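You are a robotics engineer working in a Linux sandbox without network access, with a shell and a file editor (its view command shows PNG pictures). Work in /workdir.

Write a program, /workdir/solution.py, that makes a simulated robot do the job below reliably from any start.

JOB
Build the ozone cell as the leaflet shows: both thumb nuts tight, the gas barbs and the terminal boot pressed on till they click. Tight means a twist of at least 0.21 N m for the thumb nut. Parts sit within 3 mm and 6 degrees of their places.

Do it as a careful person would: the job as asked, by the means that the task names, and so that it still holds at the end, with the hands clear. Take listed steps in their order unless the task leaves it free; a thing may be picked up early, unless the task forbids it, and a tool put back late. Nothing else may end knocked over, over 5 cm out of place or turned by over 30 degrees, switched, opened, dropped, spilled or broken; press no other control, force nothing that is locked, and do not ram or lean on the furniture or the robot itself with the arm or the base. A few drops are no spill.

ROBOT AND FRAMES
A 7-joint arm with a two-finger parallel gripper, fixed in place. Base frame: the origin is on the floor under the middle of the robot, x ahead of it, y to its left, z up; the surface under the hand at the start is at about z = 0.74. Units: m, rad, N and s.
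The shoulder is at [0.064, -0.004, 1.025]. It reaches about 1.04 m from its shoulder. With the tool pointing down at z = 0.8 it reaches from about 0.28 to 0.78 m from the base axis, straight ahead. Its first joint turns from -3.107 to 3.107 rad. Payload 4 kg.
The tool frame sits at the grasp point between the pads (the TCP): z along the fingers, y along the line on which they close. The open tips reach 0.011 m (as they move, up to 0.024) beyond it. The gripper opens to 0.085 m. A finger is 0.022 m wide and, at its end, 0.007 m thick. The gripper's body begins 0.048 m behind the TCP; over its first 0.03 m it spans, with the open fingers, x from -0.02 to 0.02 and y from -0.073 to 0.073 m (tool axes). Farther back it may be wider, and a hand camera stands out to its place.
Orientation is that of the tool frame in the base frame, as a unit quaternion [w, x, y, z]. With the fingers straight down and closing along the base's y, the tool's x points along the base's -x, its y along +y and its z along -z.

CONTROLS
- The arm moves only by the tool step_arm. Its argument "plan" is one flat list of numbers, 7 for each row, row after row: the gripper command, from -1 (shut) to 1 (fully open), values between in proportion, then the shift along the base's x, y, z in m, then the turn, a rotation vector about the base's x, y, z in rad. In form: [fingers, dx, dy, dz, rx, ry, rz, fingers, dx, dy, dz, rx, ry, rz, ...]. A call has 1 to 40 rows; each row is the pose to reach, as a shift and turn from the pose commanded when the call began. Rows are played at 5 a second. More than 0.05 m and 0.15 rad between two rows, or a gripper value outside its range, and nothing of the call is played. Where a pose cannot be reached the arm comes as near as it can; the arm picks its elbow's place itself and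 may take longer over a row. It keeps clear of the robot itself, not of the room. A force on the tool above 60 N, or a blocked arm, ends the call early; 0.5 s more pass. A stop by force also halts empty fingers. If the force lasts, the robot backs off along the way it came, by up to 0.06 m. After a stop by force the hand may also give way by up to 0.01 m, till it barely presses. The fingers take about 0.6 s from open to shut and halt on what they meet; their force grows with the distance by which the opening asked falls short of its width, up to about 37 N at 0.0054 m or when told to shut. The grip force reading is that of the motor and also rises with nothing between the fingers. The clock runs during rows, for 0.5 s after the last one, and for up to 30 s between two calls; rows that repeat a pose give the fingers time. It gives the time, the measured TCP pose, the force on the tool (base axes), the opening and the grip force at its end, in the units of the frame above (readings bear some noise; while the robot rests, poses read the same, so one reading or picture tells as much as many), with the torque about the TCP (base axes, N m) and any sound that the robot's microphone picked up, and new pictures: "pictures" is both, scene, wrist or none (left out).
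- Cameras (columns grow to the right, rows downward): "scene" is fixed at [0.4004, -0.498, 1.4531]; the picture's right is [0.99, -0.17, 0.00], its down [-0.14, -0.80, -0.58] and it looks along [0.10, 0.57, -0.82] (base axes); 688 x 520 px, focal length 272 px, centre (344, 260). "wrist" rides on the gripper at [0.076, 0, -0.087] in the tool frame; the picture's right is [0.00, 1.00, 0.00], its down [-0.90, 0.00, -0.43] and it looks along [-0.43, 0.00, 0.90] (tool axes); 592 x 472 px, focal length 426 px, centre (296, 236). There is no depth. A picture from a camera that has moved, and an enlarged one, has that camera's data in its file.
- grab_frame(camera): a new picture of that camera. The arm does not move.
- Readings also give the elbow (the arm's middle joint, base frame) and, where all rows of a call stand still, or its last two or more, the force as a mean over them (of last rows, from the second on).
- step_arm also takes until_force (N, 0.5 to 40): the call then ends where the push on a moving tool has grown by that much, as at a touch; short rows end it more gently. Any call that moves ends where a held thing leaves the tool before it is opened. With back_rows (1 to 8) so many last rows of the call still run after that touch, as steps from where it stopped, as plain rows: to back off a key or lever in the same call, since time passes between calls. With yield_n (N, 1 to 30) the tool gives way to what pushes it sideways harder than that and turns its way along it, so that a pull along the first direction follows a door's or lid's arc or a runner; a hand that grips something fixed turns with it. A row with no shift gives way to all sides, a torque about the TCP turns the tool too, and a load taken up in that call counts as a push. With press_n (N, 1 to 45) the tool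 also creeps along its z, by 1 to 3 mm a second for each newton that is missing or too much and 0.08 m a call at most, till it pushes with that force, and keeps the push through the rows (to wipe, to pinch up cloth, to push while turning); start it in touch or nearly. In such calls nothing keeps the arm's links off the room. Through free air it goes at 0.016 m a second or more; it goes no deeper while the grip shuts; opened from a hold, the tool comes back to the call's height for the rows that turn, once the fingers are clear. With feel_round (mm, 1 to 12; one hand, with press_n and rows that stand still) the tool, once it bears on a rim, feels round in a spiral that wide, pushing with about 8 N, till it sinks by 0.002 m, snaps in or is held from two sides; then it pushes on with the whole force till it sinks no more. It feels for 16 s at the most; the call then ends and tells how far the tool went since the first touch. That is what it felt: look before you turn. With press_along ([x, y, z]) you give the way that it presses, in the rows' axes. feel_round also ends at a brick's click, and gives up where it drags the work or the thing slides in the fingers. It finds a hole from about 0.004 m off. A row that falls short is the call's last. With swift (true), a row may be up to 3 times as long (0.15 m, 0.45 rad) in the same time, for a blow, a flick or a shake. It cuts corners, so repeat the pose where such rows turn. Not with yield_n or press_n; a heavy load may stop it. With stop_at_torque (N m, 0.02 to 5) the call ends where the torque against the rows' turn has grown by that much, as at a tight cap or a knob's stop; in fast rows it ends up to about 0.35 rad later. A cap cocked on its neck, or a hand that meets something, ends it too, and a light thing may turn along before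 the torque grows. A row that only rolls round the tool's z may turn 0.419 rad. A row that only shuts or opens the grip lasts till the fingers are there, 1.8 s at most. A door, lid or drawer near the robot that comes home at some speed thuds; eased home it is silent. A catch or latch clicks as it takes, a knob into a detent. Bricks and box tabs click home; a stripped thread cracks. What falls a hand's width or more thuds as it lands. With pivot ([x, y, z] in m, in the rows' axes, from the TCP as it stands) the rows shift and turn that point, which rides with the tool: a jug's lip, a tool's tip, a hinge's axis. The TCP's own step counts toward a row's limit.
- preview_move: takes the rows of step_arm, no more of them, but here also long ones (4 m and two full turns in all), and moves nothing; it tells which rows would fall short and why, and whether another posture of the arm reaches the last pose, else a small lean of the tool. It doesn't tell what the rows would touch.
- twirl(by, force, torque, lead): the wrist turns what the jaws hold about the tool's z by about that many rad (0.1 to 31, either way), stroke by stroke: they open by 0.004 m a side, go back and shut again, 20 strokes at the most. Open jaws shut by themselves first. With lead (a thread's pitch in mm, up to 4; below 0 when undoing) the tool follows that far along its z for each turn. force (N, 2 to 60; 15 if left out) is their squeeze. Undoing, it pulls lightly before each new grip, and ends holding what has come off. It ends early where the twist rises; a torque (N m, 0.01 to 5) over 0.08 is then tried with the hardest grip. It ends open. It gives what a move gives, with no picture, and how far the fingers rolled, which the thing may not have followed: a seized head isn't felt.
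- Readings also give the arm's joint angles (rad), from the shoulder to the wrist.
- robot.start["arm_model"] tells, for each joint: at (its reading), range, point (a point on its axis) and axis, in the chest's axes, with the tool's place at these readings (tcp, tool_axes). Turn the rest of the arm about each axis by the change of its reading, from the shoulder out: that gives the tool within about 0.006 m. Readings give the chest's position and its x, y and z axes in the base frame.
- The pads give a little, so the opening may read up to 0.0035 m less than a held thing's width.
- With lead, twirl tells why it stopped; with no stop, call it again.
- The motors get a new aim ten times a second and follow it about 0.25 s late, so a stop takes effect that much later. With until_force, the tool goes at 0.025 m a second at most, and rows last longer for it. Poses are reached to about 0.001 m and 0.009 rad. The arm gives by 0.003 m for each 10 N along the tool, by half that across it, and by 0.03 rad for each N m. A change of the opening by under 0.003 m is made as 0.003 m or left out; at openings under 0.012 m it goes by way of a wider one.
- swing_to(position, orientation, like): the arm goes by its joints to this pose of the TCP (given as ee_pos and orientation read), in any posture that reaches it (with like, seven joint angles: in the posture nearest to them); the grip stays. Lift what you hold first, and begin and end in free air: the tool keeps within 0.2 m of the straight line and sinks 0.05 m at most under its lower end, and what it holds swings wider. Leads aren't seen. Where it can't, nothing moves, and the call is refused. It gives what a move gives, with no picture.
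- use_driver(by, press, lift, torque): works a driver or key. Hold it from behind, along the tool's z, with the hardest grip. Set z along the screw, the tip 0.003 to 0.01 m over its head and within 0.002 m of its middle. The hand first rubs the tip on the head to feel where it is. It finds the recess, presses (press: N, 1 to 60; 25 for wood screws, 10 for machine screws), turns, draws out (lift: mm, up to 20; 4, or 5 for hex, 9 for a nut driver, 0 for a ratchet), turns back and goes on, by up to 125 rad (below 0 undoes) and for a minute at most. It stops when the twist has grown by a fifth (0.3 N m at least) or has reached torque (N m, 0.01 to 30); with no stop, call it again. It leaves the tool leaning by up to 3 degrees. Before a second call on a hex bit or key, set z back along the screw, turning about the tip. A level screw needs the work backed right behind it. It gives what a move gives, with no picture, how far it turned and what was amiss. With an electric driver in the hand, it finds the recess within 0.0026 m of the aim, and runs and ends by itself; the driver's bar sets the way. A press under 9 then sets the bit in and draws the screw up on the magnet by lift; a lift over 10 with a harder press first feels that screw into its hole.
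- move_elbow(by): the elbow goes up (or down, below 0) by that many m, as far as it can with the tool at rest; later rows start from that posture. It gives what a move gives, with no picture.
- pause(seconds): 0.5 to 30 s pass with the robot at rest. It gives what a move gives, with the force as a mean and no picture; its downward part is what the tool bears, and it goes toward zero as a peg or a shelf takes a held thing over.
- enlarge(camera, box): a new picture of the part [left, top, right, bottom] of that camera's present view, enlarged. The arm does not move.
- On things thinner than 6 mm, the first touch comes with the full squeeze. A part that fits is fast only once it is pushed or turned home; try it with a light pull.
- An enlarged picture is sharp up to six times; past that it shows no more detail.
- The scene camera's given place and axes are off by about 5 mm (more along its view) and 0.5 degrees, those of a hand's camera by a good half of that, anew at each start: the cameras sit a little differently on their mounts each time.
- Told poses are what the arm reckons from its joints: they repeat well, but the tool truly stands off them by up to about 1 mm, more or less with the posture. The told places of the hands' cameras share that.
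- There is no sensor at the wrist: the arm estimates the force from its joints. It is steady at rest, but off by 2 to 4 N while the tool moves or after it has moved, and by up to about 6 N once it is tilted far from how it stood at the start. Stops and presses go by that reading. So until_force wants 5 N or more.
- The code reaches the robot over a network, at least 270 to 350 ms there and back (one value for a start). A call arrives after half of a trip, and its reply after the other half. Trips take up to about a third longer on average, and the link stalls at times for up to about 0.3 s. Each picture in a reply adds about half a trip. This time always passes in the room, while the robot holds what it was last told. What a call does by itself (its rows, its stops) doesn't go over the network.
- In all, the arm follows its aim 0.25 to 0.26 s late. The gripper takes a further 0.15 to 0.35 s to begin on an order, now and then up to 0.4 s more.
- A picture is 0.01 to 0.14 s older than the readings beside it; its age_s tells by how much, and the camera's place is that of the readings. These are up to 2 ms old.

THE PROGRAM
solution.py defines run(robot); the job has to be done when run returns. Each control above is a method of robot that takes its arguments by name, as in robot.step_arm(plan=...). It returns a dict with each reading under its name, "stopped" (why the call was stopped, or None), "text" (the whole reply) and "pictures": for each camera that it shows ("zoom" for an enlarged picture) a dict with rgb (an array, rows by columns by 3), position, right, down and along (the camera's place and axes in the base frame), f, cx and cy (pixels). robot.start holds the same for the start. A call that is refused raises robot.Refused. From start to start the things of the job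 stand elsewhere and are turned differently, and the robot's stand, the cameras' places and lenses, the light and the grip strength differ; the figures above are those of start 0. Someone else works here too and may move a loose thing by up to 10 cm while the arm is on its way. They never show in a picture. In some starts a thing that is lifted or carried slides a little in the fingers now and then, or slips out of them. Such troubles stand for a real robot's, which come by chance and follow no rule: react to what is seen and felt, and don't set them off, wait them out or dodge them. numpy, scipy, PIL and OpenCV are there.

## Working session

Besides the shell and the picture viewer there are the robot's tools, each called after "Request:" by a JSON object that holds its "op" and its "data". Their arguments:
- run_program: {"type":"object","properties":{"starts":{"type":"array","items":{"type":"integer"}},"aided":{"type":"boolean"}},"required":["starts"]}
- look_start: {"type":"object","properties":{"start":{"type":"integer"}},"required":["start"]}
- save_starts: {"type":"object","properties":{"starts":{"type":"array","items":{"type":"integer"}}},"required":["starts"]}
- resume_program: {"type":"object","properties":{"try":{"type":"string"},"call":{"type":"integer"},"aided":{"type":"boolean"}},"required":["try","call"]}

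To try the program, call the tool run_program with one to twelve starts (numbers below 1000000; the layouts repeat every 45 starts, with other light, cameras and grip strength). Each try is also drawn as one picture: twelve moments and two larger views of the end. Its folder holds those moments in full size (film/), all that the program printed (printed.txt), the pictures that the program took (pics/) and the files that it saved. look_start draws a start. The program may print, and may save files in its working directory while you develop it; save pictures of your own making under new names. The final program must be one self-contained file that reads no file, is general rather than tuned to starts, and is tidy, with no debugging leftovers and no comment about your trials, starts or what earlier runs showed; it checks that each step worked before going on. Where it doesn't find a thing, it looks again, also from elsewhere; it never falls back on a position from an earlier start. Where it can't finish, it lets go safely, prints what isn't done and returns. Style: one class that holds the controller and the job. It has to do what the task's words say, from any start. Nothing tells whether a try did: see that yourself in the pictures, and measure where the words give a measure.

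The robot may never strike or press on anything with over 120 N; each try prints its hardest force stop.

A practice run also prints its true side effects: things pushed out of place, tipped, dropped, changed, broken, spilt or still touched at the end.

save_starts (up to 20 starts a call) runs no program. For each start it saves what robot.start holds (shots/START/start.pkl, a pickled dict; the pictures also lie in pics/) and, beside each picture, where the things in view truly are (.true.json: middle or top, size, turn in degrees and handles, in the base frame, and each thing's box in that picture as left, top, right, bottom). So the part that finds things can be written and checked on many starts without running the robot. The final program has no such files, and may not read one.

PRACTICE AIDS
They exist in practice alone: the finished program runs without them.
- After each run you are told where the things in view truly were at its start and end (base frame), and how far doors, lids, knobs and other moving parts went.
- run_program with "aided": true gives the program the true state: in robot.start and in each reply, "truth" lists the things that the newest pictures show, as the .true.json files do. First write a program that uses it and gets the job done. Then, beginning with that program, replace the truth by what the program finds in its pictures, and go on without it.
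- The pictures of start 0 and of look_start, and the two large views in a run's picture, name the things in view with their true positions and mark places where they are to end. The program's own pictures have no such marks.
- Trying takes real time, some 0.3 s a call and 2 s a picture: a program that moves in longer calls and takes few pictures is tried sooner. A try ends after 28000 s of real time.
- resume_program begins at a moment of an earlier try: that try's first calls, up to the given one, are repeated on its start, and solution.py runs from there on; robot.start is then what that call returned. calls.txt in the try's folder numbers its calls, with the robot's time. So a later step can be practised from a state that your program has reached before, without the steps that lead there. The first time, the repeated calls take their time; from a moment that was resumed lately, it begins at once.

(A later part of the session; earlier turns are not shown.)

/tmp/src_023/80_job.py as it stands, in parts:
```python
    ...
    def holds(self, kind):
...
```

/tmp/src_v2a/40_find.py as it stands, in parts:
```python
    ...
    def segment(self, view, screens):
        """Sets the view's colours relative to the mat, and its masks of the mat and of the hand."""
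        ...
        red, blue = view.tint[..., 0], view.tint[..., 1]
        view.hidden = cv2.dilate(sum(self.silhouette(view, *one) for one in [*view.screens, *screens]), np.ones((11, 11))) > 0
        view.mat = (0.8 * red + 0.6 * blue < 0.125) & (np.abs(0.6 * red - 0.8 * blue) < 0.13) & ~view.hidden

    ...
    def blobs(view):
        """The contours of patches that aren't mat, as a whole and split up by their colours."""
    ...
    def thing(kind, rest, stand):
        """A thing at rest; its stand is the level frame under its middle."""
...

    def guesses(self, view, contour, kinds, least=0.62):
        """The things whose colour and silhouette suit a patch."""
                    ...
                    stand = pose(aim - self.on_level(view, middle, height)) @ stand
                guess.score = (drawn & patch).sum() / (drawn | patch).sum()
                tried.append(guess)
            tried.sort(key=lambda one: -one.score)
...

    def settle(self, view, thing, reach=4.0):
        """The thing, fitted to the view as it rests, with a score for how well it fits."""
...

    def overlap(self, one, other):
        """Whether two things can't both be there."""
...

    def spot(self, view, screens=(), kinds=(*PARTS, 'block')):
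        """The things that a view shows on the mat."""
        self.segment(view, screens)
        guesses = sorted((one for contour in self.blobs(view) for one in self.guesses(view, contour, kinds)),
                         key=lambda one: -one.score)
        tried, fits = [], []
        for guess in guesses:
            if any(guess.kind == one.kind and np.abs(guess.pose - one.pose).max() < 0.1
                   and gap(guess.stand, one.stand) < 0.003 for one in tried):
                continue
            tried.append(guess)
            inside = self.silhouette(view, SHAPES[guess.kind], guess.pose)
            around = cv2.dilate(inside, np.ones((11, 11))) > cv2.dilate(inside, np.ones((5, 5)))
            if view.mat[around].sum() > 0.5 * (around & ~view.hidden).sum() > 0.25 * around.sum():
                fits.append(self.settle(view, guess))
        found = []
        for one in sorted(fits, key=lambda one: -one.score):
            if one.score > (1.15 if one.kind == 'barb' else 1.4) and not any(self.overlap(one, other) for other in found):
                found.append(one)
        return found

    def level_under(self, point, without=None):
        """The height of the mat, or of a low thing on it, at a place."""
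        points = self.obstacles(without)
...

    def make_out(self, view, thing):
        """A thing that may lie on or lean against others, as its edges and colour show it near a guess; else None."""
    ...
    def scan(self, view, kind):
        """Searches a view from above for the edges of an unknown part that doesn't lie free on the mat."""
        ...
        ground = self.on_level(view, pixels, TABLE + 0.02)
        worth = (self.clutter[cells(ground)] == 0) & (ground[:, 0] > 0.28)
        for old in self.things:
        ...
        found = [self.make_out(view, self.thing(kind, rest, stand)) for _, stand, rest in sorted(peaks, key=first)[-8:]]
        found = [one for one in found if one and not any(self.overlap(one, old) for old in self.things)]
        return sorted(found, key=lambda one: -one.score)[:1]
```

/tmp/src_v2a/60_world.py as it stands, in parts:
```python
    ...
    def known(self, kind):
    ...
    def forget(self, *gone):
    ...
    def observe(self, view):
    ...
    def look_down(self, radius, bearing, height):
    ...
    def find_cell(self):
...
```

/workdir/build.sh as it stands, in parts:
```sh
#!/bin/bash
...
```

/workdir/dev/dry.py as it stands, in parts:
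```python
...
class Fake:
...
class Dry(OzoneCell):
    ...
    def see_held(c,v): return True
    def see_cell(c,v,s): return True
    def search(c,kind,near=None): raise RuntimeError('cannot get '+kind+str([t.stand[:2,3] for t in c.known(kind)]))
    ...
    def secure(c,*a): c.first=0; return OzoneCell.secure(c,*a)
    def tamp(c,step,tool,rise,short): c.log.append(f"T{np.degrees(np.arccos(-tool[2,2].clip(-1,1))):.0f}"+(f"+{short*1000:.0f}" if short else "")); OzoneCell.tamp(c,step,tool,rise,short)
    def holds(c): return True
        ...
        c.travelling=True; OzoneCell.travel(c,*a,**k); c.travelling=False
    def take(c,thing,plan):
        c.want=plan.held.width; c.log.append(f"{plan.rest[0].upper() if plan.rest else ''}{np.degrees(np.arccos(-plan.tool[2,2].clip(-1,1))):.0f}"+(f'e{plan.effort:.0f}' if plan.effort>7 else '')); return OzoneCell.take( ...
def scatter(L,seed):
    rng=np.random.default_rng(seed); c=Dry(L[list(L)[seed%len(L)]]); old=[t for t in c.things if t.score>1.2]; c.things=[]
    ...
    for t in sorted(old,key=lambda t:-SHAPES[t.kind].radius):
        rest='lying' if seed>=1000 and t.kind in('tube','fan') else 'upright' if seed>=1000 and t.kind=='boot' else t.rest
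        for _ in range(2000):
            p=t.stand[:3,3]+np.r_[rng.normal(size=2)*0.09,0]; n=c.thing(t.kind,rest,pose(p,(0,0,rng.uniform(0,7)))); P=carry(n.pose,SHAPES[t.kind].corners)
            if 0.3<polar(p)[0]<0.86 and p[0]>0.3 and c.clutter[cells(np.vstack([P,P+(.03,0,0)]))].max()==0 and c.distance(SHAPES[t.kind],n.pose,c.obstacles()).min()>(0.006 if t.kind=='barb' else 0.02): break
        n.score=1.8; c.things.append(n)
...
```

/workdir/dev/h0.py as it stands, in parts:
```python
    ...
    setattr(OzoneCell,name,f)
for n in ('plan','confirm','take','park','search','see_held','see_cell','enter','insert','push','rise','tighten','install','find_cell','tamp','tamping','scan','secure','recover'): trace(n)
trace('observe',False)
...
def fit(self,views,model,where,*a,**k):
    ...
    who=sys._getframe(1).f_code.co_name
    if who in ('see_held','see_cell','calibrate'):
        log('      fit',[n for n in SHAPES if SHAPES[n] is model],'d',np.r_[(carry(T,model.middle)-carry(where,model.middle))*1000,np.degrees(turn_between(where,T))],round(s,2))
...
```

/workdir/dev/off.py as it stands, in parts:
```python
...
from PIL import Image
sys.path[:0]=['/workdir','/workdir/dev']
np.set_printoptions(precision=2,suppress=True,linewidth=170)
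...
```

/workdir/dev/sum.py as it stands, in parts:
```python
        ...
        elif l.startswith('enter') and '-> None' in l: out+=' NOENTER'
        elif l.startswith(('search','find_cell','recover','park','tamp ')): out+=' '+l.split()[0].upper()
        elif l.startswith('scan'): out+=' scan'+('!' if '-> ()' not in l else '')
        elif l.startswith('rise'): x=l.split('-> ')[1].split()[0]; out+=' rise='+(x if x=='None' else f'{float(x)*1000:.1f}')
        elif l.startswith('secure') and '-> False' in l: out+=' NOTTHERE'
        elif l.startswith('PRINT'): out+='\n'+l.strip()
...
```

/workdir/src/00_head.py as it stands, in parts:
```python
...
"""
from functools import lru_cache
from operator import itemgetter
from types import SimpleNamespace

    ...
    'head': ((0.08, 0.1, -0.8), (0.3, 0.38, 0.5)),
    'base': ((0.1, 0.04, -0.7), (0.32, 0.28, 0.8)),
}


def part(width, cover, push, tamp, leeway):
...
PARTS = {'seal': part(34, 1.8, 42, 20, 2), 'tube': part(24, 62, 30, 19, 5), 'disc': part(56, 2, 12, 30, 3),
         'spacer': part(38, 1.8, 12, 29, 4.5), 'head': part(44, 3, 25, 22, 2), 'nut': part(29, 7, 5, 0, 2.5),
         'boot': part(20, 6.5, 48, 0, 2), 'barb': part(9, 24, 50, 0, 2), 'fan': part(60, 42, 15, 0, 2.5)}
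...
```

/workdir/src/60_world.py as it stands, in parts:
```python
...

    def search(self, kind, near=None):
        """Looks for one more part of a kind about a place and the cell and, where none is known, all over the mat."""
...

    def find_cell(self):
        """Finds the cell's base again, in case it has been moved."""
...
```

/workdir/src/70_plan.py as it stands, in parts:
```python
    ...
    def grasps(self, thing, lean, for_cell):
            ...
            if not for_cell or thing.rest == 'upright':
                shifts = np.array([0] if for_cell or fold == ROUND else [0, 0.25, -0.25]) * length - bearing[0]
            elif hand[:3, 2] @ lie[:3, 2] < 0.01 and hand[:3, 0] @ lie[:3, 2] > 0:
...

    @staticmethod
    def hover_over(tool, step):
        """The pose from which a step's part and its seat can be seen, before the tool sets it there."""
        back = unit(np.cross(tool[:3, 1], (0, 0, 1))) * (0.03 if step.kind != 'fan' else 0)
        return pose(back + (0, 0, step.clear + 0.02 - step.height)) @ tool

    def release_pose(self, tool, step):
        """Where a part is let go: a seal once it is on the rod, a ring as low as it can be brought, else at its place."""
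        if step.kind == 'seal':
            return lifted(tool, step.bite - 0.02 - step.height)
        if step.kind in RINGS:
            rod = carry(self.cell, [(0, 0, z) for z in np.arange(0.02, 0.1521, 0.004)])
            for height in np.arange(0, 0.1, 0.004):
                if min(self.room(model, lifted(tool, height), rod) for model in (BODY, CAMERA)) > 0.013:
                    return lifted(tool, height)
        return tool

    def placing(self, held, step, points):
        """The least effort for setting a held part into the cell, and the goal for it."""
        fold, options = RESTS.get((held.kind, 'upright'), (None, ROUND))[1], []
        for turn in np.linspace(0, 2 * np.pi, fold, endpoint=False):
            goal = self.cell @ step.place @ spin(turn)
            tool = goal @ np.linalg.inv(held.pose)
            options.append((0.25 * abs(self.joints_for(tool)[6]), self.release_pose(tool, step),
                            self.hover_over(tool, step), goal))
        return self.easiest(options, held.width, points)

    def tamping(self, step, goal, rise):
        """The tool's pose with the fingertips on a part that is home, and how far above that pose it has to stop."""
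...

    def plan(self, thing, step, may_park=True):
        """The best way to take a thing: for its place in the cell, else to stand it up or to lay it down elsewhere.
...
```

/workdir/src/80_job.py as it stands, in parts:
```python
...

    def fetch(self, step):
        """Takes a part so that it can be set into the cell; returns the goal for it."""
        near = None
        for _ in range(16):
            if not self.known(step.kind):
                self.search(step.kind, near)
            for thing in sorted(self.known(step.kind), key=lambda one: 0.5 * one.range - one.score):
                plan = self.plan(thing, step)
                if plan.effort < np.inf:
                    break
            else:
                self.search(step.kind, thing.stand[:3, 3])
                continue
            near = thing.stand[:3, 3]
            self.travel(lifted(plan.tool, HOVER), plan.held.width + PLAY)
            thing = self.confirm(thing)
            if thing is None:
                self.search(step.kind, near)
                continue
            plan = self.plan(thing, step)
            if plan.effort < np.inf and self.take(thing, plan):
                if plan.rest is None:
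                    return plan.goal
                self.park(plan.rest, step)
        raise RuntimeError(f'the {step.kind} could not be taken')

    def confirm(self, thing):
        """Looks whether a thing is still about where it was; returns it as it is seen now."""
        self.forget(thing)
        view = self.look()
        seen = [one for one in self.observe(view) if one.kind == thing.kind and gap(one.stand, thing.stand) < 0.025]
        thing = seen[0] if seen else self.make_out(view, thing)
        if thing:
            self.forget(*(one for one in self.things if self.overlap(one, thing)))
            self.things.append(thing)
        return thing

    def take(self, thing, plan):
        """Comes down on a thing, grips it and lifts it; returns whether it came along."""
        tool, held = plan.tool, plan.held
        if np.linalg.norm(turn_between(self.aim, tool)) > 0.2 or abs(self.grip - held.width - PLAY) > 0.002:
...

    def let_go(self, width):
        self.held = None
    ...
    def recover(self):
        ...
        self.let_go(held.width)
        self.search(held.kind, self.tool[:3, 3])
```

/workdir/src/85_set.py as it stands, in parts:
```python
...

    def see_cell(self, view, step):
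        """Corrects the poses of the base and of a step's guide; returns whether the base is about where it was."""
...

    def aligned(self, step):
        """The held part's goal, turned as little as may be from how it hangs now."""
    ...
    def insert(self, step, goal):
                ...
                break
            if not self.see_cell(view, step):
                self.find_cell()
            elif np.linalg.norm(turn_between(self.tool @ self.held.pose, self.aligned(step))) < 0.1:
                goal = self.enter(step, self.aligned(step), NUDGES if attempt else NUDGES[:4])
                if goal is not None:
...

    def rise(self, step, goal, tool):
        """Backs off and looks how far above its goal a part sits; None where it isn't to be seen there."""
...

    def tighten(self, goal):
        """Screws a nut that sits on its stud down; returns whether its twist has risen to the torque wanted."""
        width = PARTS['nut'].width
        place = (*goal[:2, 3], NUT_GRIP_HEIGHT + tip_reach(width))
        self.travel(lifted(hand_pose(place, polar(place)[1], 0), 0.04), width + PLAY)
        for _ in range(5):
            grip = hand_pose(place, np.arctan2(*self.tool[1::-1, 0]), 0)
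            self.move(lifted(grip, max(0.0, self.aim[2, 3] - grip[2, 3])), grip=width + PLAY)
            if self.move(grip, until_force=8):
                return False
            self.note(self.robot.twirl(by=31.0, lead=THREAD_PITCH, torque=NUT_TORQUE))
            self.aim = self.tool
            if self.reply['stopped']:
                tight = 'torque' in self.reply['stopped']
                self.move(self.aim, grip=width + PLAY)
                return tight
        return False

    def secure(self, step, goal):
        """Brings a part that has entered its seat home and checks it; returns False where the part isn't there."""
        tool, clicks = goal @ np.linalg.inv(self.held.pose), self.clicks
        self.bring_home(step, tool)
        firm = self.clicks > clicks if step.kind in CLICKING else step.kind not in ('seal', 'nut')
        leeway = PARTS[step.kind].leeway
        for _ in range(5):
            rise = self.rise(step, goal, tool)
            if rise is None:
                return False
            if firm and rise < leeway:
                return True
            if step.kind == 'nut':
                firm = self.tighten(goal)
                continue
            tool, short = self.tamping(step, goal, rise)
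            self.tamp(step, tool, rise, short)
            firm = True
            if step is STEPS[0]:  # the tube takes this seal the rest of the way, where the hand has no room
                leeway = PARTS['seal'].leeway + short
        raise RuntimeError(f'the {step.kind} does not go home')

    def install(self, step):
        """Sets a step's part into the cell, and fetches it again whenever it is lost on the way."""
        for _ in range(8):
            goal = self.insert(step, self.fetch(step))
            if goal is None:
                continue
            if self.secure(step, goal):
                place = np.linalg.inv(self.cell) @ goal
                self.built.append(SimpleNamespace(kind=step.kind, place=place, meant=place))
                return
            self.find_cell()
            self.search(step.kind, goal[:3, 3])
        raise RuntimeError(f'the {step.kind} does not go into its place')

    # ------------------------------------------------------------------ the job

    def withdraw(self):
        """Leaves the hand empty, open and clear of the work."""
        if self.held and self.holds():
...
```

View /tmp/a.png

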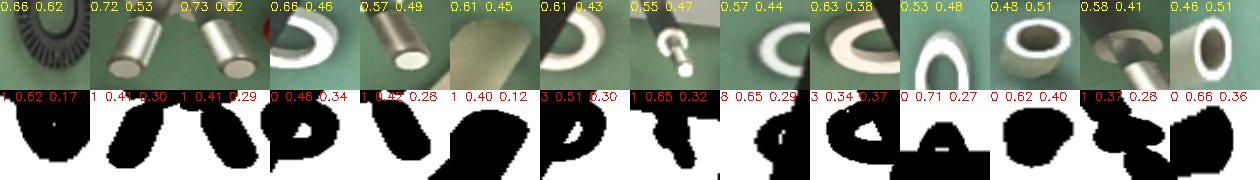

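```bash
cd /workdir && cat > dev/ed.py <<'EOF'
def sub(path, old, new, count=1):
    path='/workdir/src/'+path; s=open(path).read()
    assert s.count(old)>=1, (path, old)
    open(path,'w').write(s.replace(old,new,count))
def between(path, start, end, new):
    path='/workdir/src/'+path; s=open(path).read(); i=s.index(start); j=s.index(end,i+1) if end else len(s)
    open(path,'w').write(s[:i]+new+s[j:])
EOF
python3 - <<'EOF'
import sys; sys.path.insert(0,'/workdir/dev')
from ed import *
p='40_find.py'
between(p,'    def settle(','    def overlap(','''    def settle(self, view, thing):
        """The thing, fitted to the view as it rests, with a score for how well it fits."""
        model, (resting, fold) = SHAPES[thing.kind], RESTS[thing.kind, thing.rest]
        spread = (0.004, 0.004, 0.0005, 0, 0, 0 if fold == ROUND else 0.1)
        away = np.linalg.norm(self.camera(view)[:3, 3] - thing.pose[:3, 3])
        where, support = (self.seek(view, model, thing.pose, spread) if away < 0.4 and fold < ROUND
                          else self.fit([view], model, thing.pose, spread))
        fitted = self.thing(thing.kind, thing.rest, where @ np.linalg.inv(resting))
        fitted.score, fitted.range = support + thing.score, away
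        return fitted

''')
sub(p,"def guesses(self, view, contour, kinds, least=0.62):","def guesses(self, view, contour, kinds, least):")
sub(p,'''                guess.score = (drawn & patch).sum() / (drawn | patch).sum()
''','''                guess.score = (drawn & patch).sum() / (drawn | patch).sum() + MIRRORED.get(kind, 0)
''')
between(p,'    def spot(','    def level_under(','''    def spot(self, view, screens=(), kinds=(*PARTS, 'block')):
        """The things that a view shows on the mat."""
        self.segment(view, screens)
        whole = np.pad(~view.hidden[3:-3, 3:-3], 3)
        guesses = [one for contour in self.blobs(view) for one in self.guesses(view, contour, kinds, 0.62)
                   if one.kind != 'barb' or whole[contour[:, 0, 1], contour[:, 0, 0]].all()]
        tried, fits = [], []
        for guess in sorted(guesses, key=lambda one: -one.score):
            if any(guess.kind == one.kind and np.abs(guess.pose - one.pose).max() < 0.1
                   and gap(guess.stand, one.stand) < 0.003 for one in tried):
                continue
            tried.append(guess)
            inside = self.silhouette(view, SHAPES[guess.kind], guess.pose)
            border = cv2.dilate(inside, np.ones((11, 11))) > cv2.dilate(inside, np.ones((5, 5)))
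            if view.mat[border].sum() > 0.5 * (border & ~view.hidden).sum() > 0.25 * border.sum():
                fits.append(self.settle(view, guess))
        found = []
        for one in sorted(fits, key=lambda one: -one.score):
            if one.score > 1.4 - MIRRORED.get(one.kind, 0) and not any(self.overlap(one, other) for other in found):
                found.append(one)
        return found

''')
sub(p,"np.ones((11, 11))) > 0\n        view.mat","np.ones((11, 11))) > 0\n        view.mat")
sub('00_head.py',"""    'base': ((0.1, 0.04, -0.7), (0.32, 0.28, 0.8)),
}
""","""    'base': ((0.1, 0.04, -0.7), (0.32, 0.28, 0.8)),
}
MIRRORED = {'barb': 0.16}  # the share of a shiny thing that takes on the mat's colour
""")
EOF
./build.sh; cat > dev/t_barb2.py <<'EOF'
"barbs that spot() reports in stored views"
import sys,time; sys.path.insert(0,'/workdir/dev')
from off import *
for st in map(int,sys.argv[1:]):
    run=f'025_start{st}'; log=open(see.folder(run)+'/log.txt').read()
    true=[np.array([float(a),float(b)])/1000 for a,b in re.findall(r'take \(barb/l\[\s*(\S+)\s+(\S+?)\].*True',log)]
    c0=state(run,'step0'); calls=sorted(pickle.load(open(see.folder(run)+'/looks.pkl','rb')))
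    use=calls[:11]+[k for kind,k in looks(run,'observe') if kind]; T={};F=[]
    for call in sorted(set(use)):
        c,v=at_look(run,call); c.mount=c0.mount; c.cell=c.cell if c.built else c0.cell; c.built=c.built or c0.built
        for f in c.spot(v,c.assembly()+c.load()):
            if f.kind!='barb': continue
            d=[np.linalg.norm(f.stand[:2,3]-t) for t in true]
            if min(d)<0.008: T.setdefault(int(np.argmin(d)),[]).append(f"{f.score:.2f}{'*' if f.range<0.27 else ''}/{np.degrees(np.arctan2(*f.stand[1::-1,0])):.0f}")
            else: F.append((call,round(float(f.score),2)))
    print(st,'FALSE',F)
    for k in T: print('  ',' '.join(T[k]))
EOF
export OMP_NUM_THREADS=1; python3 dev/t_barb2.py 0 1 3 & python3 dev/t_barb2.py 8 15; wait
```

```text
8 FALSE []
   1.45/89 1.49/71 1.49/72 1.38/78 1.53/80 1.52/81 1.63*/81
   1.32/-104 1.50/-109 1.43/-106 1.29/-105 1.40/-108 1.34*/-109 1.34*/-110 1.45/-105 1.30/-104 1.37*/-110 1.33/-104 1.31/-105 1.29/-104 1.29/-104 1.28/-105 1.29/-104 1.40/-105 1.44/-105 1.49*/-110
   1.53*/-164
   1.52*/151
15 FALSE []
   1.55/164 1.47/179 1.26/-177 1.58/172 1.60/168 1.74/171 1.53*/172
   1.42/-97 1.51/-83 1.25/-92 1.59/-85 1.56*/-83 1.54*/-84 1.42/-89 1.48*/-83
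0 FALSE [(16, 1.24), (20, 1.28)]
   1.51/-44 1.34/-40 1.47/-48 1.46/-52 1.42/-56 1.51/-51 1.49/-53 1.38/-43 1.55*/-52 1.49*/-51
   1.52/-15 1.59/-15 1.73*/-13 1.45*/-13
1 FALSE [(6, 1.44), (18, 1.4), (20, 1.41), (273, 1.3)]
   1.53/-100 1.61/-98 1.36/-97 1.40/-99 1.46*/-97
   1.54/146 1.48/148 1.49*/151 1.53/158 1.52/158 1.47/148 1.51*/152
   1.51/151 1.51*/151
3 FALSE []
   1.42/-29 1.43/-43 1.29/139 1.31/-43 1.48/-39 1.30/-44 1.29/-37 1.74*/-36 1.50/-40 1.42/-43 1.49/-34 1.49*/-37 1.52*/-37
   1.47/-118 1.50/-120 1.50/-109 1.40/-124 1.47*/-113
```

```bash
cd /workdir && python3 - <<'EOF'
import sys; sys.path.insert(0,'/workdir/dev')
from ed import *
# ---- planner
p='70_plan.py'
sub(p,"shifts = np.array([0] if for_cell or fold == ROUND else [0, 0.25, -0.25]) * length - bearing[0]",
      "shifts = np.array([0] if for_cell or fold == ROUND else [0, 1, -1]) * max(0.007, length / 4) - bearing[0]")
between(p,'    def plan(self',None,'''    def hold(self, thing, tool, width):
        """A thing as the fingers hold it once they have shut on it at a pose."""
        where = np.linalg.inv(tool) @ thing.pose
        where[1, 3] -= carry(where, SHAPES[thing.kind].middle)[1]
        return SimpleNamespace(kind=thing.kind, pose=where, width=width, rest=thing.rest, origin=thing.stand[:3, 3])

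    def plan(self, thing, step, may_park=True):
        """The best way to take a thing: for its place in the cell, else to stand it up or to lay it down elsewhere.

        The plan's rest is how the thing is put down, None for the cell. Where room is short, the fingers come
        down a little to one side."""
        points, best = self.obstacles(thing), SimpleNamespace(effort=np.inf)
        uses = [(None, True, 0)] + [(thing.rest, for_cell, 6) for for_cell in (False, True)] * may_park
        uses += [('upright', True, 3.5)] * (may_park and thing.rest == 'lying' and thing.kind in ('tube', 'fan'))
        for aside, (rest, for_cell, detour), lean in product((0, 0.003, -0.003), uses, LEANS):
            cost = detour + 3 * abs(lean) + 1000 * abs(aside)
            grasps = self.grasps(thing, lean, for_cell) if cost < best.effort else ()
            grasps = [(tool @ pose((0, aside, 0)), width) for tool, width in grasps]
            options = [(cost + 0.15 * np.linalg.norm(turn_between(self.aim, tool)) + 0.1 * abs(self.joints_for(tool)[6])
                        + 20 * gap(tool, thing.stand) * bool(rest)
                        + self.effort(tool, lifted(tool, HOVER), width, points), tool, width) for tool, width in grasps]
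            for effort, tool, width in sorted(options, key=first)[:2]:
                if effort < best.effort:
                    held = self.hold(thing, tool, width)
                    more, goal = (self.easiest(self.parkings(held, rest, points), width, points) if rest
                                  else self.placing(held, step, points))
                    if effort + more < best.effort:
                        best = SimpleNamespace(effort=effort + more, tool=tool, width=width, goal=goal, rest=rest)
        return best
''')
sub('00_head.py','from functools import lru_cache\n','from functools import lru_cache\nfrom itertools import product\n')
sub(p,"def tamping(self, step, goal, rise):","def tamping(self, step, goal, rise):")
# ---- fetch
p='80_job.py'
between(p,'    def fetch(','    def let_go(','''    def fetch(self, step):
        """Takes a part so that it can be set into the cell; returns the goal for it."""
        for attempt in range(16):
            if not self.known(step.kind):
                self.search(step.kind)
            things = sorted(self.known(step.kind), key=lambda one: 0.5 * one.range - one.score)
            for thing in things:
                plan = self.plan(thing, step)
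                if plan.effort < np.inf:
                    break
            else:
                self.observe(self.look_down(*self.lookouts(things[attempt % len(things)].stand)[attempt % 3]))
                continue
            self.travel(lifted(plan.tool, HOVER), plan.width + PLAY)
            seen = self.confirm(thing)
            if seen is None and len(self.known(step.kind)) < len(things):
                self.search(step.kind, thing.stand)
            plan = seen and self.plan(seen, step)
            if seen and plan.effort < np.inf and self.take(seen, plan.tool, plan.width):
                if plan.rest is None:
                    return plan.goal
                self.park(plan.rest, step)
        raise RuntimeError(f'the {step.kind} could not be taken')

    def confirm(self, thing):
        """Looks whether a thing is still about where it was, and at its neighbours; returns it as it is seen now."""
        self.forget(thing)
        view = self.look()
        found = self.observe(view)
        seen = [one for one in found if one.kind == thing.kind and gap(one.stand, thing.stand) < 0.025]
        thing = seen[0] if seen else self.make_out(view, thing)
        if thing is None:
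            return None
        self.forget(*(one for one in self.things if self.overlap(one, thing)))
        for other in self.things:
            if other.range > 0.4 and self.distance(SHAPES[other.kind], other.pose, thing.stand[None, :3, 3])[0] < 0.06:
                fitted = self.settle(view, other)
                if fitted.score - other.score > 0.6:
                    other.pose, other.stand = fitted.pose, fitted.stand
        self.things.append(thing)
        return thing

    def take(self, thing, tool, width):
        """Comes down on a thing, grips it and lifts it; returns whether it came along."""
        if np.linalg.norm(turn_between(self.aim, tool)) > 0.2 or abs(self.grip - width - PLAY) > 0.002:
            self.travel(lifted(tool, HOVER), width + PLAY)
        top = carry(thing.pose, SHAPES[thing.kind].corners)[:, 2].max(initial=TABLE + 0.025)
        above = lifted(tool, top + 0.005 - fingertip(tool, self.grip)[0][2])
        if not (self.move(lifted(tool, 0.07), above, stride=0.025) or self.move(tool, until_force=8)):
            if self.move(tool, grip=width - 0.004 if thing.kind == 'seal' else 0) or self.width > width + 0.002:
                self.move(tool, tool)
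            if self.holds() and abs(self.width - width) < 0.006:
                self.forget(thing)
                self.held = self.hold(thing, self.tool, width)
                self.move(lifted(tool, 0.02), lifted(tool, HOVER), stride=0.025)
                if self.holds():
                    return True
                self.things.append(thing)
            self.let_go(width)
        self.move(lifted(tool, HOVER))
        return False

''')
sub(p,"self.search(held.kind, self.tool[:3, 3])","self.search(held.kind, self.tool)")
# ---- search
p='60_world.py'
between(p,'    def search(','    def find_cell(','''    @staticmethod
    def lookouts(near):
        """Three places of the camera from which to look at what lies near a pose."""
        radius, bearing = polar(near[:3, 3])
        return [(np.clip(radius + out, 0.38, 0.68), bearing + aside, 1.2)
                for out, aside in ((0, 0), (-0.08, 0.2), (0.06, -0.2))]

    def search(self, kind, near=None):
        """Looks for one more part of a kind near a pose and the cell and, where none is known, all over the mat."""
        count = len(self.known(kind))
        places = [place for some in zip(*(self.lookouts(one) for one in (near, self.cell) if one is not None))
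                  for place in some]
        for radius, height, views in () if count else ((0.57, 1.35, 7), (0.64, 1.18, 9), (0.42, 1.18, 7)):
            places += [(radius, bearing, height) for bearing in np.linspace(1.05, -1.05, views) * (-1) ** (views == 9)]
        for place in places:
            view = self.look_down(*place)
            self.observe(view)
            if len(self.known(kind)) <= count:
                self.things += self.scan(view, kind)
            if len(self.known(kind)) > count:
                return
        if not self.known(kind):
            raise RuntimeError(f'no {kind} is to be seen')

''')
p='40_find.py'
sub(p,"worth = (self.clutter[cells(ground)] == 0) & (ground[:, 0] > 0.28)","worth = self.bare[cells(ground)]")
sub(p,"found = [one for one in found if one and not any(self.overlap(one, old) for old in self.things)]",
 "found = [one for one in found if one and self.bare[cells(one.stand[:3, 3])]\n                 and not any(self.overlap(one, old) for old in self.things)]")
# ---- setting
p='85_set.py'
between(p,'    def see_cell(','    def aligned(','''    def see_base(self, view):
        """Corrects the pose of the base; returns whether it is about where it was."""
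        screens, spread = self.assembly()[1:] + self.load(), np.array([0.0006, 0.0006, 0.0004, 0.001, 0.001, 0.003])
        fits = [self.fit([view], SHAPES['base'], self.cell, spread, screens=screens, reach=3)]
        if fits[0][1] < 0.7:
            fits.append(self.seek(view, SHAPES['base'], self.cell, 2.5 * spread, screens=screens))
        where, support = fits[-1] if fits[-1][1] > fits[0][1] + 0.05 else fits[0]
        if support > 0.45:
            self.cell = where
        return support > 0.45

    def see_guide(self, view, step):
        """Corrects the place of the part that guides a step's part."""
        for guide in self.built[1:]:
            if guide.kind == step.guide:
                others = [(SHAPES[one.kind], self.cell @ one.place) for one in self.built if one is not guide]
                where, _ = self.fit([view], SHAPES[guide.kind], self.cell @ guide.place,
                                    (0.0005, 0.0005, 0.0002, 0.004, 0.004, 0.003), screens=others + self.load(), reach=3)
                guide.place = np.linalg.inv(self.cell) @ where

''')
sub(p,'''            if not self.see_cell(view, step):
                self.find_cell()
            elif np.linalg.norm(turn_between(self.tool @ self.held.pose, self.aligned(step))) < 0.1:
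''','''            if not self.see_base(view):
                self.find_cell()
            elif np.linalg.norm(turn_between(self.tool @ self.held.pose, self.aligned(step))) < 0.1:
                self.see_guide(view, step)
''')
between(p,'    def rise(','    def tighten(','''    def rise(self, step, place, tool):
        """Backs off and looks how far above its place in the cell a part sits; None where it isn't to be seen there."""
        hover = self.hover_over(tool, step)
        self.move(lifted(self.aim, hover[2, 3] - self.aim[2, 3]), grip=PARTS[step.kind].width + PLAY)
        for spot in (hover, pose((hover - tool)[:3, 3] * (1, 1, 0) + (0, 0, 0.04)) @ hover):
            self.travel(spot)
            view = self.look()
            self.see_base(view)
            goal, screens = self.cell @ place, self.assembly()
            fits = [self.fit([view], SHAPES[step.kind], lifted(goal, height), (0.0008, 0.0008, 0.002, 0.01, 0.01, 0.004),
                             screens=screens, reach=3) for height in np.arange(0, step.clear - step.height, 0.004)]
            where, support = max(fits, key=second)
            if support > 0.4:
                return where[2, 3] - goal[2, 3]
        return None

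    def tamp(self, step, tool, start, end, force):
        """Presses a part down with the fingertips on its top, between two heights above a pose.

        Returns the height at which it bears the force, or None where nothing stops the fingers."""
        opening, hover = PARTS[step.kind].tamp, self.hover_over(tool, step)
        self.travel(hover, opening + PLAY)
        self.move(lifted(tool, hover[2, 3] - tool[2, 3]))
        if self.move(lifted(tool, max(start, end) + 0.008), until_force=8):
            self.move(lifted(self.aim, 0.004))
        self.move(self.aim, grip=opening)
        self.push(lifted(tool, end), force)
        height = self.tool[2, 3] - tool[2, 3]
        self.move(lifted(self.aim, 0.004))
        self.move(self.aim, grip=opening + PLAY)
        self.move(lifted(self.aim, hover[2, 3] - self.aim[2, 3]))
        return height if height > end - 0.003 else None

''')
between(p,'    def secure(','    # ------------------------------------------------------------------ the job','''    def secure(self, step, goal):
        """Brings a part that has entered its seat home and checks it, by sight or else by touch.

        Returns the part's place in the cell, or None where it isn't there."""
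        handling, clicks = PARTS[step.kind], self.clicks
        tool, place = goal @ np.linalg.inv(self.held.pose), np.linalg.inv(self.cell) @ goal
        self.bring_home(step, tool)
        if step.kind == 'nut' and (self.rise(step, place, tool) is None or not self.tighten(self.cell @ place)):
            return None
        pressed = self.clicks > clicks if step.kind in CLICKING else step.kind != 'seal'
        for attempt in range(4):
            rise = self.rise(step, place, tool)
            if pressed and rise is not None and rise < handling.leeway:
                return place
            start = step.clear - step.height if rise is None else rise
            tool, end = self.tamping(step, self.cell @ place, start)
            height = self.tamp(step, tool, start, end, min(handling.push + 6 * attempt, 54))
            if height is None and rise is None:
                return None
            # Where the hand has no room to take the first seal all the way down, the tube does that.
            if height is not None and height < 0.0028 or end and step is STEPS[0]:
                return place
            pressed = True
        raise RuntimeError(f'the {step.kind} does not go home')

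    def install(self, step):
        """Sets a step's part into the cell, and fetches it again whenever it is lost on the way."""
        for _ in range(8):
            goal = self.insert(step, self.fetch(step))
            if goal is None:
                continue
            place = self.secure(step, goal)
            if place is not None:
                self.built.append(SimpleNamespace(kind=step.kind, place=place, meant=place))
                return
            self.find_cell()
            self.search(step.kind)
        raise RuntimeError(f'the {step.kind} does not go into its place')

''')
between(p,'    def tighten(','    def secure(','''    def tighten(self, goal):
        """Screws a nut that sits on its stud down till the twist is as wanted; returns False where the nut is gone."""
        width = PARTS['nut'].width
        place = (*goal[:2, 3], NUT_GRIP_HEIGHT + tip_reach(width))
        self.travel(lifted(hand_pose(place, polar(place)[1], 0), 0.04), width + PLAY)
        for _ in range(8):
            grip = hand_pose(place, np.arctan2(*self.tool[1::-1, 0]), 0)
            self.move(lifted(grip, max(0.0, self.aim[2, 3] - grip[2, 3])), grip=width + PLAY)
            if self.move(grip, until_force=8):
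                break
            self.note(self.robot.twirl(by=31.0, lead=THREAD_PITCH, torque=NUT_TORQUE))
            self.aim, stop = self.tool, self.reply['stopped'] or ''
            if 'torque' in stop or 'nothing' in stop:
                self.move(self.aim, grip=width + PLAY)
                self.move(lifted(self.aim, 0.04))
                return 'torque' in stop
        self.move(lifted(self.aim, 0.04), grip=width + PLAY)
        raise RuntimeError('the nut does not get tight')

''')
sub('00_head.py',"'nut': part(29, 7, 5, 0, 2.5)","'nut': part(29, 7, 5, 14, 2.5)")
EOF
grep -h "twirl" runs/025_start*/log.txt | grep -o "[0-9.]* stopped.*\|[0-9.]* the [a-z].*{" | cut -c1-170 | sed 's/^[0-9.]* //' | sort | uniq -c; grep -h twirl runs/025_start1/log.txt | cut -c1-330
```

```text
     11 the twist at the wrist rose to the torque asked for {
   #311 twirl  {'by': 31.0, 'lead': 1.25, 'torque': 0.3} t 621.3 [597.7 -96.9 906.9] F [-1.  1.  0.] w 0.044 0.1  {'fingers rolled': 15.882, 'strokes': 6} 
   #314 twirl  {'by': 31.0, 'lead': 1.25, 'torque': 0.3} t 696.5 [597.3 -96.6 907.6] F [-0.  1.  2.] w 0.044 0.1  {'fingers rolled': 15.708, 'strokes': 6} 
   #317 twirl  {'by': 31.0, 'lead': 1.25, 'torque': 0.3} t 748.1 [597.5 -96.8 909.1] F [-0.  2.  3.] w 0.044 0.0 the twist at the wrist rose to the torque asked for {'fingers rolled': 6.301, 'strokes': 5} 
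   #345 twirl  {'by': 31.0, 'lead': 1.25, 'torque': 0.3} t 850.8 [462.  -81.9 907.1] F [-1.  2.  1.] w 0.044 0.0  {'fingers rolled': 16.406, 'strokes': 6} 
   #348 twirl  {'by': 31.0, 'lead': 1.25, 'torque': 0.3} t 913.8 [462.1 -82.1 908.6] F [-0.  0.  1.] w 0.044 0.0  {'fingers rolled': 12.566, 'strokes': 5} 
   #351 twirl  {'by': 31.0, 'lead': 1.25, 'torque': 0.3} t 969.7 [461.8 -82.2 908.1] F [-1.  2. -0.] w 0.0444 0.1 the twist at the wrist rose to the torque asked for {'fingers rolled': 8.762, 'strokes': 5} 
   #359 twirl  {'by': 31.0, 'lead': 1.25, 'torque': 0.3} t 997.2 [462.3 -82.3 909.8] F [0. 1. 2.] w 0.0452 0.1 the twist at the wrist rose to the torque asked for {'fingers rolled': 0.017, 'strokes': 2} 
```

```bash
cd /workdir && ls runs/025_start1 && cat runs/025_start1/printed.txt | head -5 && python3 - <<'EOF'
s=open('dev/h0.py').read()
s=s.replace("'see_cell','enter'","'see_base','enter'").replace("('see_held','see_cell','calibrate')","('see_held','see_base','see_guide','calibrate')")
open('dev/h0.py','w').write(s)
s=open('dev/sum.py').read()
s=s.replace("l.startswith('secure') and '-> False' in l","l.startswith('secure') and '-> None' in l")
s=s.replace("('search','find_cell','recover','park','tamp ')): out+=' '+l.split()[0].upper()","('search','find_cell','recover','park')): out+=' '+l.split()[0].upper()\n        elif l.startswith('tamp '): x=l.split('-> ')[1].split()[0]; out+=' TAMP='+(x if x=='None' else f'{float(x)*1000:.1f}')")
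open('dev/sum.py','w').write(s)
s=open('dev/dry.py').read()
s=s.replace("def see_cell(c,v,s): return True","def see_base(c,v): return True\n    def see_guide(c,v,s): pass\n    def observe(c,v): return []")
s=s.replace("def tamp(c,step,tool,rise,short): c.log","def tamp(c,step,tool,rise,short,force): c.log").replace("OzoneCell.tamp(c,step,tool,rise,short)","OzoneCell.tamp(c,step,tool,rise,short,force); return None if short else 0")
i=s.index("    def take(c"); j=s.index("def scatter")
s=s[:i]+'''    def plan(c,thing,step,may_park=True):
        r=OzoneCell.plan(c,thing,step,may_park)
        if may_park: c.last=r
        return r
    def take(c,thing,tool,width):
        plan=c.last; c.want=width; c.log.append(f"{plan.rest[0].upper() if plan.rest else ''}{np.degrees(np.arccos(-plan.tool[2,2].clip(-1,1))):.0f}"+(f'e{plan.effort:.0f}' if plan.effort>8 else '')); return OzoneCell.take(c,thing,tool,width)
'''+s[j:]
s=s.replace("if seed>=1000 and t.kind in","if seed>=1000 and t.kind in").replace("(0.006 if t.kind=='barb' else 0.02)","(0.008 if t.kind=='barb' else 0.012)")
open('dev/dry.py','w').write(s)
EOF
./build.sh; export OMP_NUM_THREADS=1; python3 dev/dry.py 8 12 100 101 102 103 1000 & python3 dev/dry.py 1 104 105 106 107 1001 1002; wait
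```

```text
calls.txt
film
film.png
log.txt
looks.pkl
pics
printed.txt
solution.py
state_step0.pkl
state_step1.pkl
state_step10.pkl
state_step11.pkl
state_step12.pkl
state_step13.pkl
state_step14.pkl
state_step15.pkl
state_step16.pkl
state_step17.pkl
state_step18.pkl
state_step2.pkl
state_step3.pkl
state_step4.pkl
state_step5.pkl
state_step6.pkl
state_step7.pkl
state_step8.pkl
state_step9.pkl
The cell is built: both nuts are tight, and the boot, the barbs and the fan are home.
1 26s 366 se0/T49 tu10 di0 sp10 di0 sp0 di0 sp0 di0 sp0 di10 se10/T0 he0 nu0 nu0 bo10/T0 baL0/10/T0 ba10/T0 fa10
8 26s 372 se20/T49 tu10 di0 sp0 di0 sp49 di10 sp0 di0 sp0 di0 se0/T0 he10 nu0 nu10 bo10/T0 baL10/30/T0 ba10/T0 fa20
104 20s 315 se0/T49 tu10 di0 sp0 di0 sp0 di0 sp0 di0 sp0 di0 !1swing[ 2. 20. 20. 75.] se0/T0 he10 nu0 nu0 bo10/T0 ba10/T0 baFAIL(cannot get barb[]) fa10
12 23s 367 se0/T40 tu10 di0 sp0 di0 sp0 di0 sp0 di0 sp0 di0 se0/T0 he0 nu0 nu0 boL10/30/T0 ba10/T0 ba10/T0 fa10
105 26s 363 se0/T30+45 !1row[-0.3  0.2  0.   2.4 -1.   0.1  1.1]->[-0.3  0.3  0.   2.4  0.4 -0.1 -0.4] tu0 di0 sp0 di0 sp0 di0 sp0 di0 sp0 di0 se0/T0 he0 nu0 nu10 bo30/T0 baL57e30/10/T0 !3move[ 20.  20. -30.  27.] ba10/T0 fa10
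106 17s 364 se0/T49 tu30 di10 sp0 di0 sp0 di0 sp0 di0 sp0 di0 se0/T0 he10 nu0 nu0 bo0/T0 ba10/T0 ba0/T0 fa10
100 49s 320 se20/T49 tu10 di0 sp20 di0 sp0 di10 sp10 di0 sp0 di0 se0/T0 he0 nu30 nu10 bo10/T0 baFAIL(the barb could not be taken) baFAIL(the barb could not be taken) fa10
107 28s 368 se0/T49 tu10 di57 sp0 di0 sp0 di57 sp0 di0 sp0 di0 se0/T0 he0 nu0 nu10 bo10/T0 baL20/10/T0 ba10/T0 fa10
101 22s 357 se0/T49 tu10 di20 sp0 di0 sp0 di0 sp0 di0 sp0 di0 se0/T0 he20 nu0 nu0 bo0/T0 ba10/T0 ba10/T0 fa10
102 24s 355 se0/T49 tu0 di10 sp0 di20 sp0 di0 sp0 di0 sp0 di0 se0/T0 he0 nu10 nu10 bo10/T0 baL0/10/T0 ba10/T0 fa10
1001 31s 392 se0/T40 tuU0/10 !1row[ 0.4  0.7  0.   0.5  0.   2.1 -0. ]->[ 0.4  0.7  0.   0.5 -0.   2.1 -0. ] di0 sp0 di0 sp0 di10 sp0 di0 sp0 di0 se0/T0 he0 nu0 nu0 bo0/T0 baL40e9/10/T0 ba10/T0 faU10/10 !2row[-0.8  0.7  0.   0.6 -0.1  1.9 -0.8]->[-0.8  0.7  0.   0.5 -0.1  2.1 -0.8]
103 24s 371 se0/T49 tu10 di0 sp20 di0 sp0 di0 sp0 di20 sp10 di20 se0/T0 he0 nu0 nu0 bo10/T0 ba0/T0 baL0/10/T0 fa10
1002 27s 384 se0/T49 tuL10/0 di0 sp0 di0 sp0 di0 sp0 di0 sp0 di0 se49e20/T0 !3move[ 20.  20. -11.  27.] he0 nu0 nu0 bo10/T0 ba10/T0 ba10/T0 faL0/10
1000 21s 351 se0/T49 tu0 di0 sp0 di0 sp0 di10 sp0 di20 sp0 di0 se0/T0 he0 nu0 nu10 bo0/T0 baL20e8/10/T0 baFAIL(cannot get barb[]) faU10/10
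```

```bash
cd /workdir && python3 - <<'EOF'
import sys; sys.path.insert(0,'/workdir/dev')
from ed import *
p='70_plan.py'
between(p,'    def effort(','    def easiest(','''    def effort(self, tool, hover, width, points):
        """How awkward it is to work at a pose that is reached from a hover; infinite where it can't be done."""
        way = [lifted(tool, height) for height in np.arange(0, hover[2, 3] - tool[2, 3], 0.025)] + [hover]
        like, slack, rooms = self.joints_for(hover), np.inf, np.full(3, 0.02)
        body, tips = (carry(tool, some)[:, 2].min() - TABLE for some in (BODY_SKIN, fingers(width).corners))
        for on_way in way:
            slack = min(slack, self.slack(on_way, like))
            if slack < 0.05 or body < 0.012 or tips < 0.001:
                return np.inf
        for on_way in way:
            rooms = np.minimum(rooms, self.clearances(on_way, width + PLAY, points) - (0, 0.005, 0))
            if min(rooms[:2]) < 0.0005:
                return np.inf
        return max(0.0, 0.08 / slack - 0.3) + np.sum((0.008 / rooms[:2] - 0.7).clip(0)) + max(0.0, -150 * rooms[2])

''')
EOF
./build.sh; cat > /tmp/d17.py <<'EOF'
import sys; sys.path.insert(0,'/workdir/dev')
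from dry import *
L=pickle.load(open('/workdir/dev/layouts.pkl','rb'))
c=Dry(scatter(L,100))
for s in STEPS[:16]:
    c.forget(*c.known(s.kind)[:1]); c.built.append(SimpleNamespace(kind=s.kind,place=s.place,meant=s.place))
s=STEPS[16]
print([(t.kind,six(t.stand)[[0,1,5]]) for t in c.things], six(c.cell))
t=c.thing('barb','lying',pose((0.5,0.3,TABLE),(0,0,3.5))); pts=c.obstacles()
for lean in LEANS:
    for tool,w in c.grasps(t,lean,True):
        h=c.hold(t,tool,w); out=[]
        for turn in np.linspace(0,2*np.pi,24,endpoint=False):
            T=c.cell@s.place@spin(turn)@np.linalg.inv(h.pose); sl=min(c.slack(T),c.slack(c.hover_over(T,s)))
            out.append('-' if sl<0.05 else '%.0f/%.0f'%tuple(c.clearances(T,w+PLAY,pts)[:2]*1000))
        print(lean,' '.join(out))
EOF
OMP_NUM_THREADS=1 python3 /tmp/d17.py
```

```text
[('block', array([ 686.43, -213.22,   17.23])), ('fan', array([ 662.97, -379.22, -107.62])), ('barb', array([ 739.78, -387.86, -157.58])), ('barb', array([ 731.22, -122.55,   29.56]))] [613.76 -57.86 739.93   0.     0.   -25.11]
0 - - - - - - - - -2/20 -3/15 -4/12 -4/12 - - - -3/15 -2/20 3/20 4/20 1/20 - - - -
-0.17 - - - - - - - - 6/20 2/20 -0/20 -2/20 - - - - 6/20 7/20 6/20 2/20 - - - -
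-0.35 - - - - - - - 8/20 7/20 5/20 5/20 3/20 - - - 5/20 7/20 8/20 7/20 3/20 0/20 - - -
-0.52 - - - - - - - 9/20 8/20 6/20 8/20 10/20 11/20 - - 6/20 8/20 9/20 7/20 5/20 0/20 - - -
-0.7 - - - - - - 7/20 9/20 9/20 7/20 10/20 12/20 15/20 12/20 10/20 7/20 9/20 9/20 7/20 6/20 1/20 - - -
```

```bash
cd /workdir && cat >> /tmp/d17.py <<'EOF'
for t in c.known('barb'):
  pts=c.obstacles(t); print(polar(t.stand[:3,3]),c.distance(SHAPES['barb'],t.pose,pts).min())
  for lean in LEANS:
    out=[]
    for tool,w in c.grasps(t,lean,False):
        sl=min(c.slack(tool),c.slack(lifted(tool,HOVER)))
        out.append('%.0f/%.0f/%.0f'%tuple(c.clearances(tool,w+PLAY,pts)*1000) if sl>0.05 else '-')
    if set(out)!={'-'}: print(lean,' '.join(out))
  print(c.plan(t,s).effort)
EOF
OMP_NUM_THREADS=1 python3 /tmp/d17.py | tail -n +7; python3 - <<'EOF'
import json,glob,numpy as np
for n in range(20):
    seen={}
    for f in glob.glob(f'/workdir/shots/{n}/pics/*.true.json'):
        d=json.load(open(f)); d=d['things'] if isinstance(d,dict) and 'things' in d else d
        if n==0: print(type(d), str(d)[:300])
    break
EOF
```

```text
(np.float64(0.7826466992927842), np.float64(-0.5184911048543499)) 0.02853554
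0.35 - - - -9/5/20 -7/5/20 -12/5/20 - - -1/6/20 - - -
-0.35 - -1/6/20 - - - - - - - -9/5/20 -12/5/20 -7/5/20
0.52 - - - -12/-0/20 -9/-1/20 -12/2/20 1/-0/20 11/3/20 -6/-0/20 - - -
-0.52 1/-0/20 -6/-0/20 11/3/20 - - - - - - -12/-0/20 -12/2/20 -9/-1/20
0.7 - - - -13/-1/20 -12/-4/20 -10/2/20 -5/-6/20 3/-6/20 -11/-6/20 - - -
-0.7 -5/-6/20 -11/-6/20 3/-6/20 - - - - - - -13/-1/20 -10/1/20 -12/-4/20
0.85 - - - -10/-0/20 -12/-3/20 -7/3/20 -8/-12/20 -1/-12/20 -13/-13/20 - - -
1.0 - - - -7/1/20 -11/-2/20 -4/6/20 -12/-20/20 -4/-20/20 -12/-19/20 - - -
inf
(np.float64(0.6823158658127938), np.float64(-0.18059372137464177)) 0.029934257
0 15/-5/20 15/-5/20 10/-6/20 15/-7/20 9/-7/20 19/-10/20 15/-5/20 10/-6/20 15/-5/20 15/-5/20 19/-1/20 9/-8/20
0.17 11/-11/20 14/-6/20 10/-14/20 - 10/-13/20 - - - - 13/-12/20 17/-12/20 8/-16/20
-0.17 - - - 13/-10/20 8/-16/20 17/-7/20 11/-11/20 10/-14/20 14/-6/20 - - 10/1/20
0.35 10/-14/20 11/-13/20 10/-14/20 - - - - - - 14/-27/20 15/-22/20 8/-32/20
-0.35 - - - 14/-27/20 8/-32/20 15/-22/20 10/-14/20 10/-14/20 11/-13/20 - - -
0.52 7/-14/20 8/-14/20 6/-10/20 - - - - - - 11/-35/20 11/-34/20 6/-31/20
-0.52 - - - 11/-35/20 6/-31/20 11/-34/20 7/-14/20 6/-10/20 8/-14/20 - - -
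0.7 2/-9/20 4/-13/20 2/-2/20 - - - - - - 5/-22/20 6/-25/20 -1/-20/20
-0.7 - - - 5/-22/20 -1/-20/20 6/-25/20 2/-9/20 2/-3/20 4/-13/20 - - -
0.85 0/-1/20 2/-8/20 -1/7/20 - - - - - - -0/-20/20 2/-20/20 -6/-17/20
1.0 -3/4/20 -2/-2/20 -3/2/20 - - - - - - -4/-15/20 -2/-19/20 -8/-14/20
inf
<class 'list'> [{'name': 'cell base', 'centre': [0.624, -0.1, 0.819], 'size': [0.18, 0.13, 0.158], 'yaw': -90.0, 'tilt': 0, 'foot_top_z': [0.74, 0.898], 'box': [0, 314, 31, 405]}, {'name': 'tube seal', 'centre': [0.398, 0.15, 0.744], 'size': [0.034, 0.034, 0.008], 'yaw': 107.0, 'tilt': 0, 'foot_top_z': [0.74, 0.74
<class 'list'> [{'name': 'cell base', 'centre': [0.624, -0.1, 0.819], 'size': [0.18, 0.13, 0.158], 'yaw': -90.0, 'tilt': 0, 'foot_top_z': [0.74, 0.898], 'box': [366, 231, 424, 310]}, {'name': 'tube seal', 'centre': [0.398, 0.15, 0.744], 'size': [0.034, 0.034, 0.008], 'yaw': 107.0, 'tilt': 0, 'foot_top_z': [0.74, 0
```

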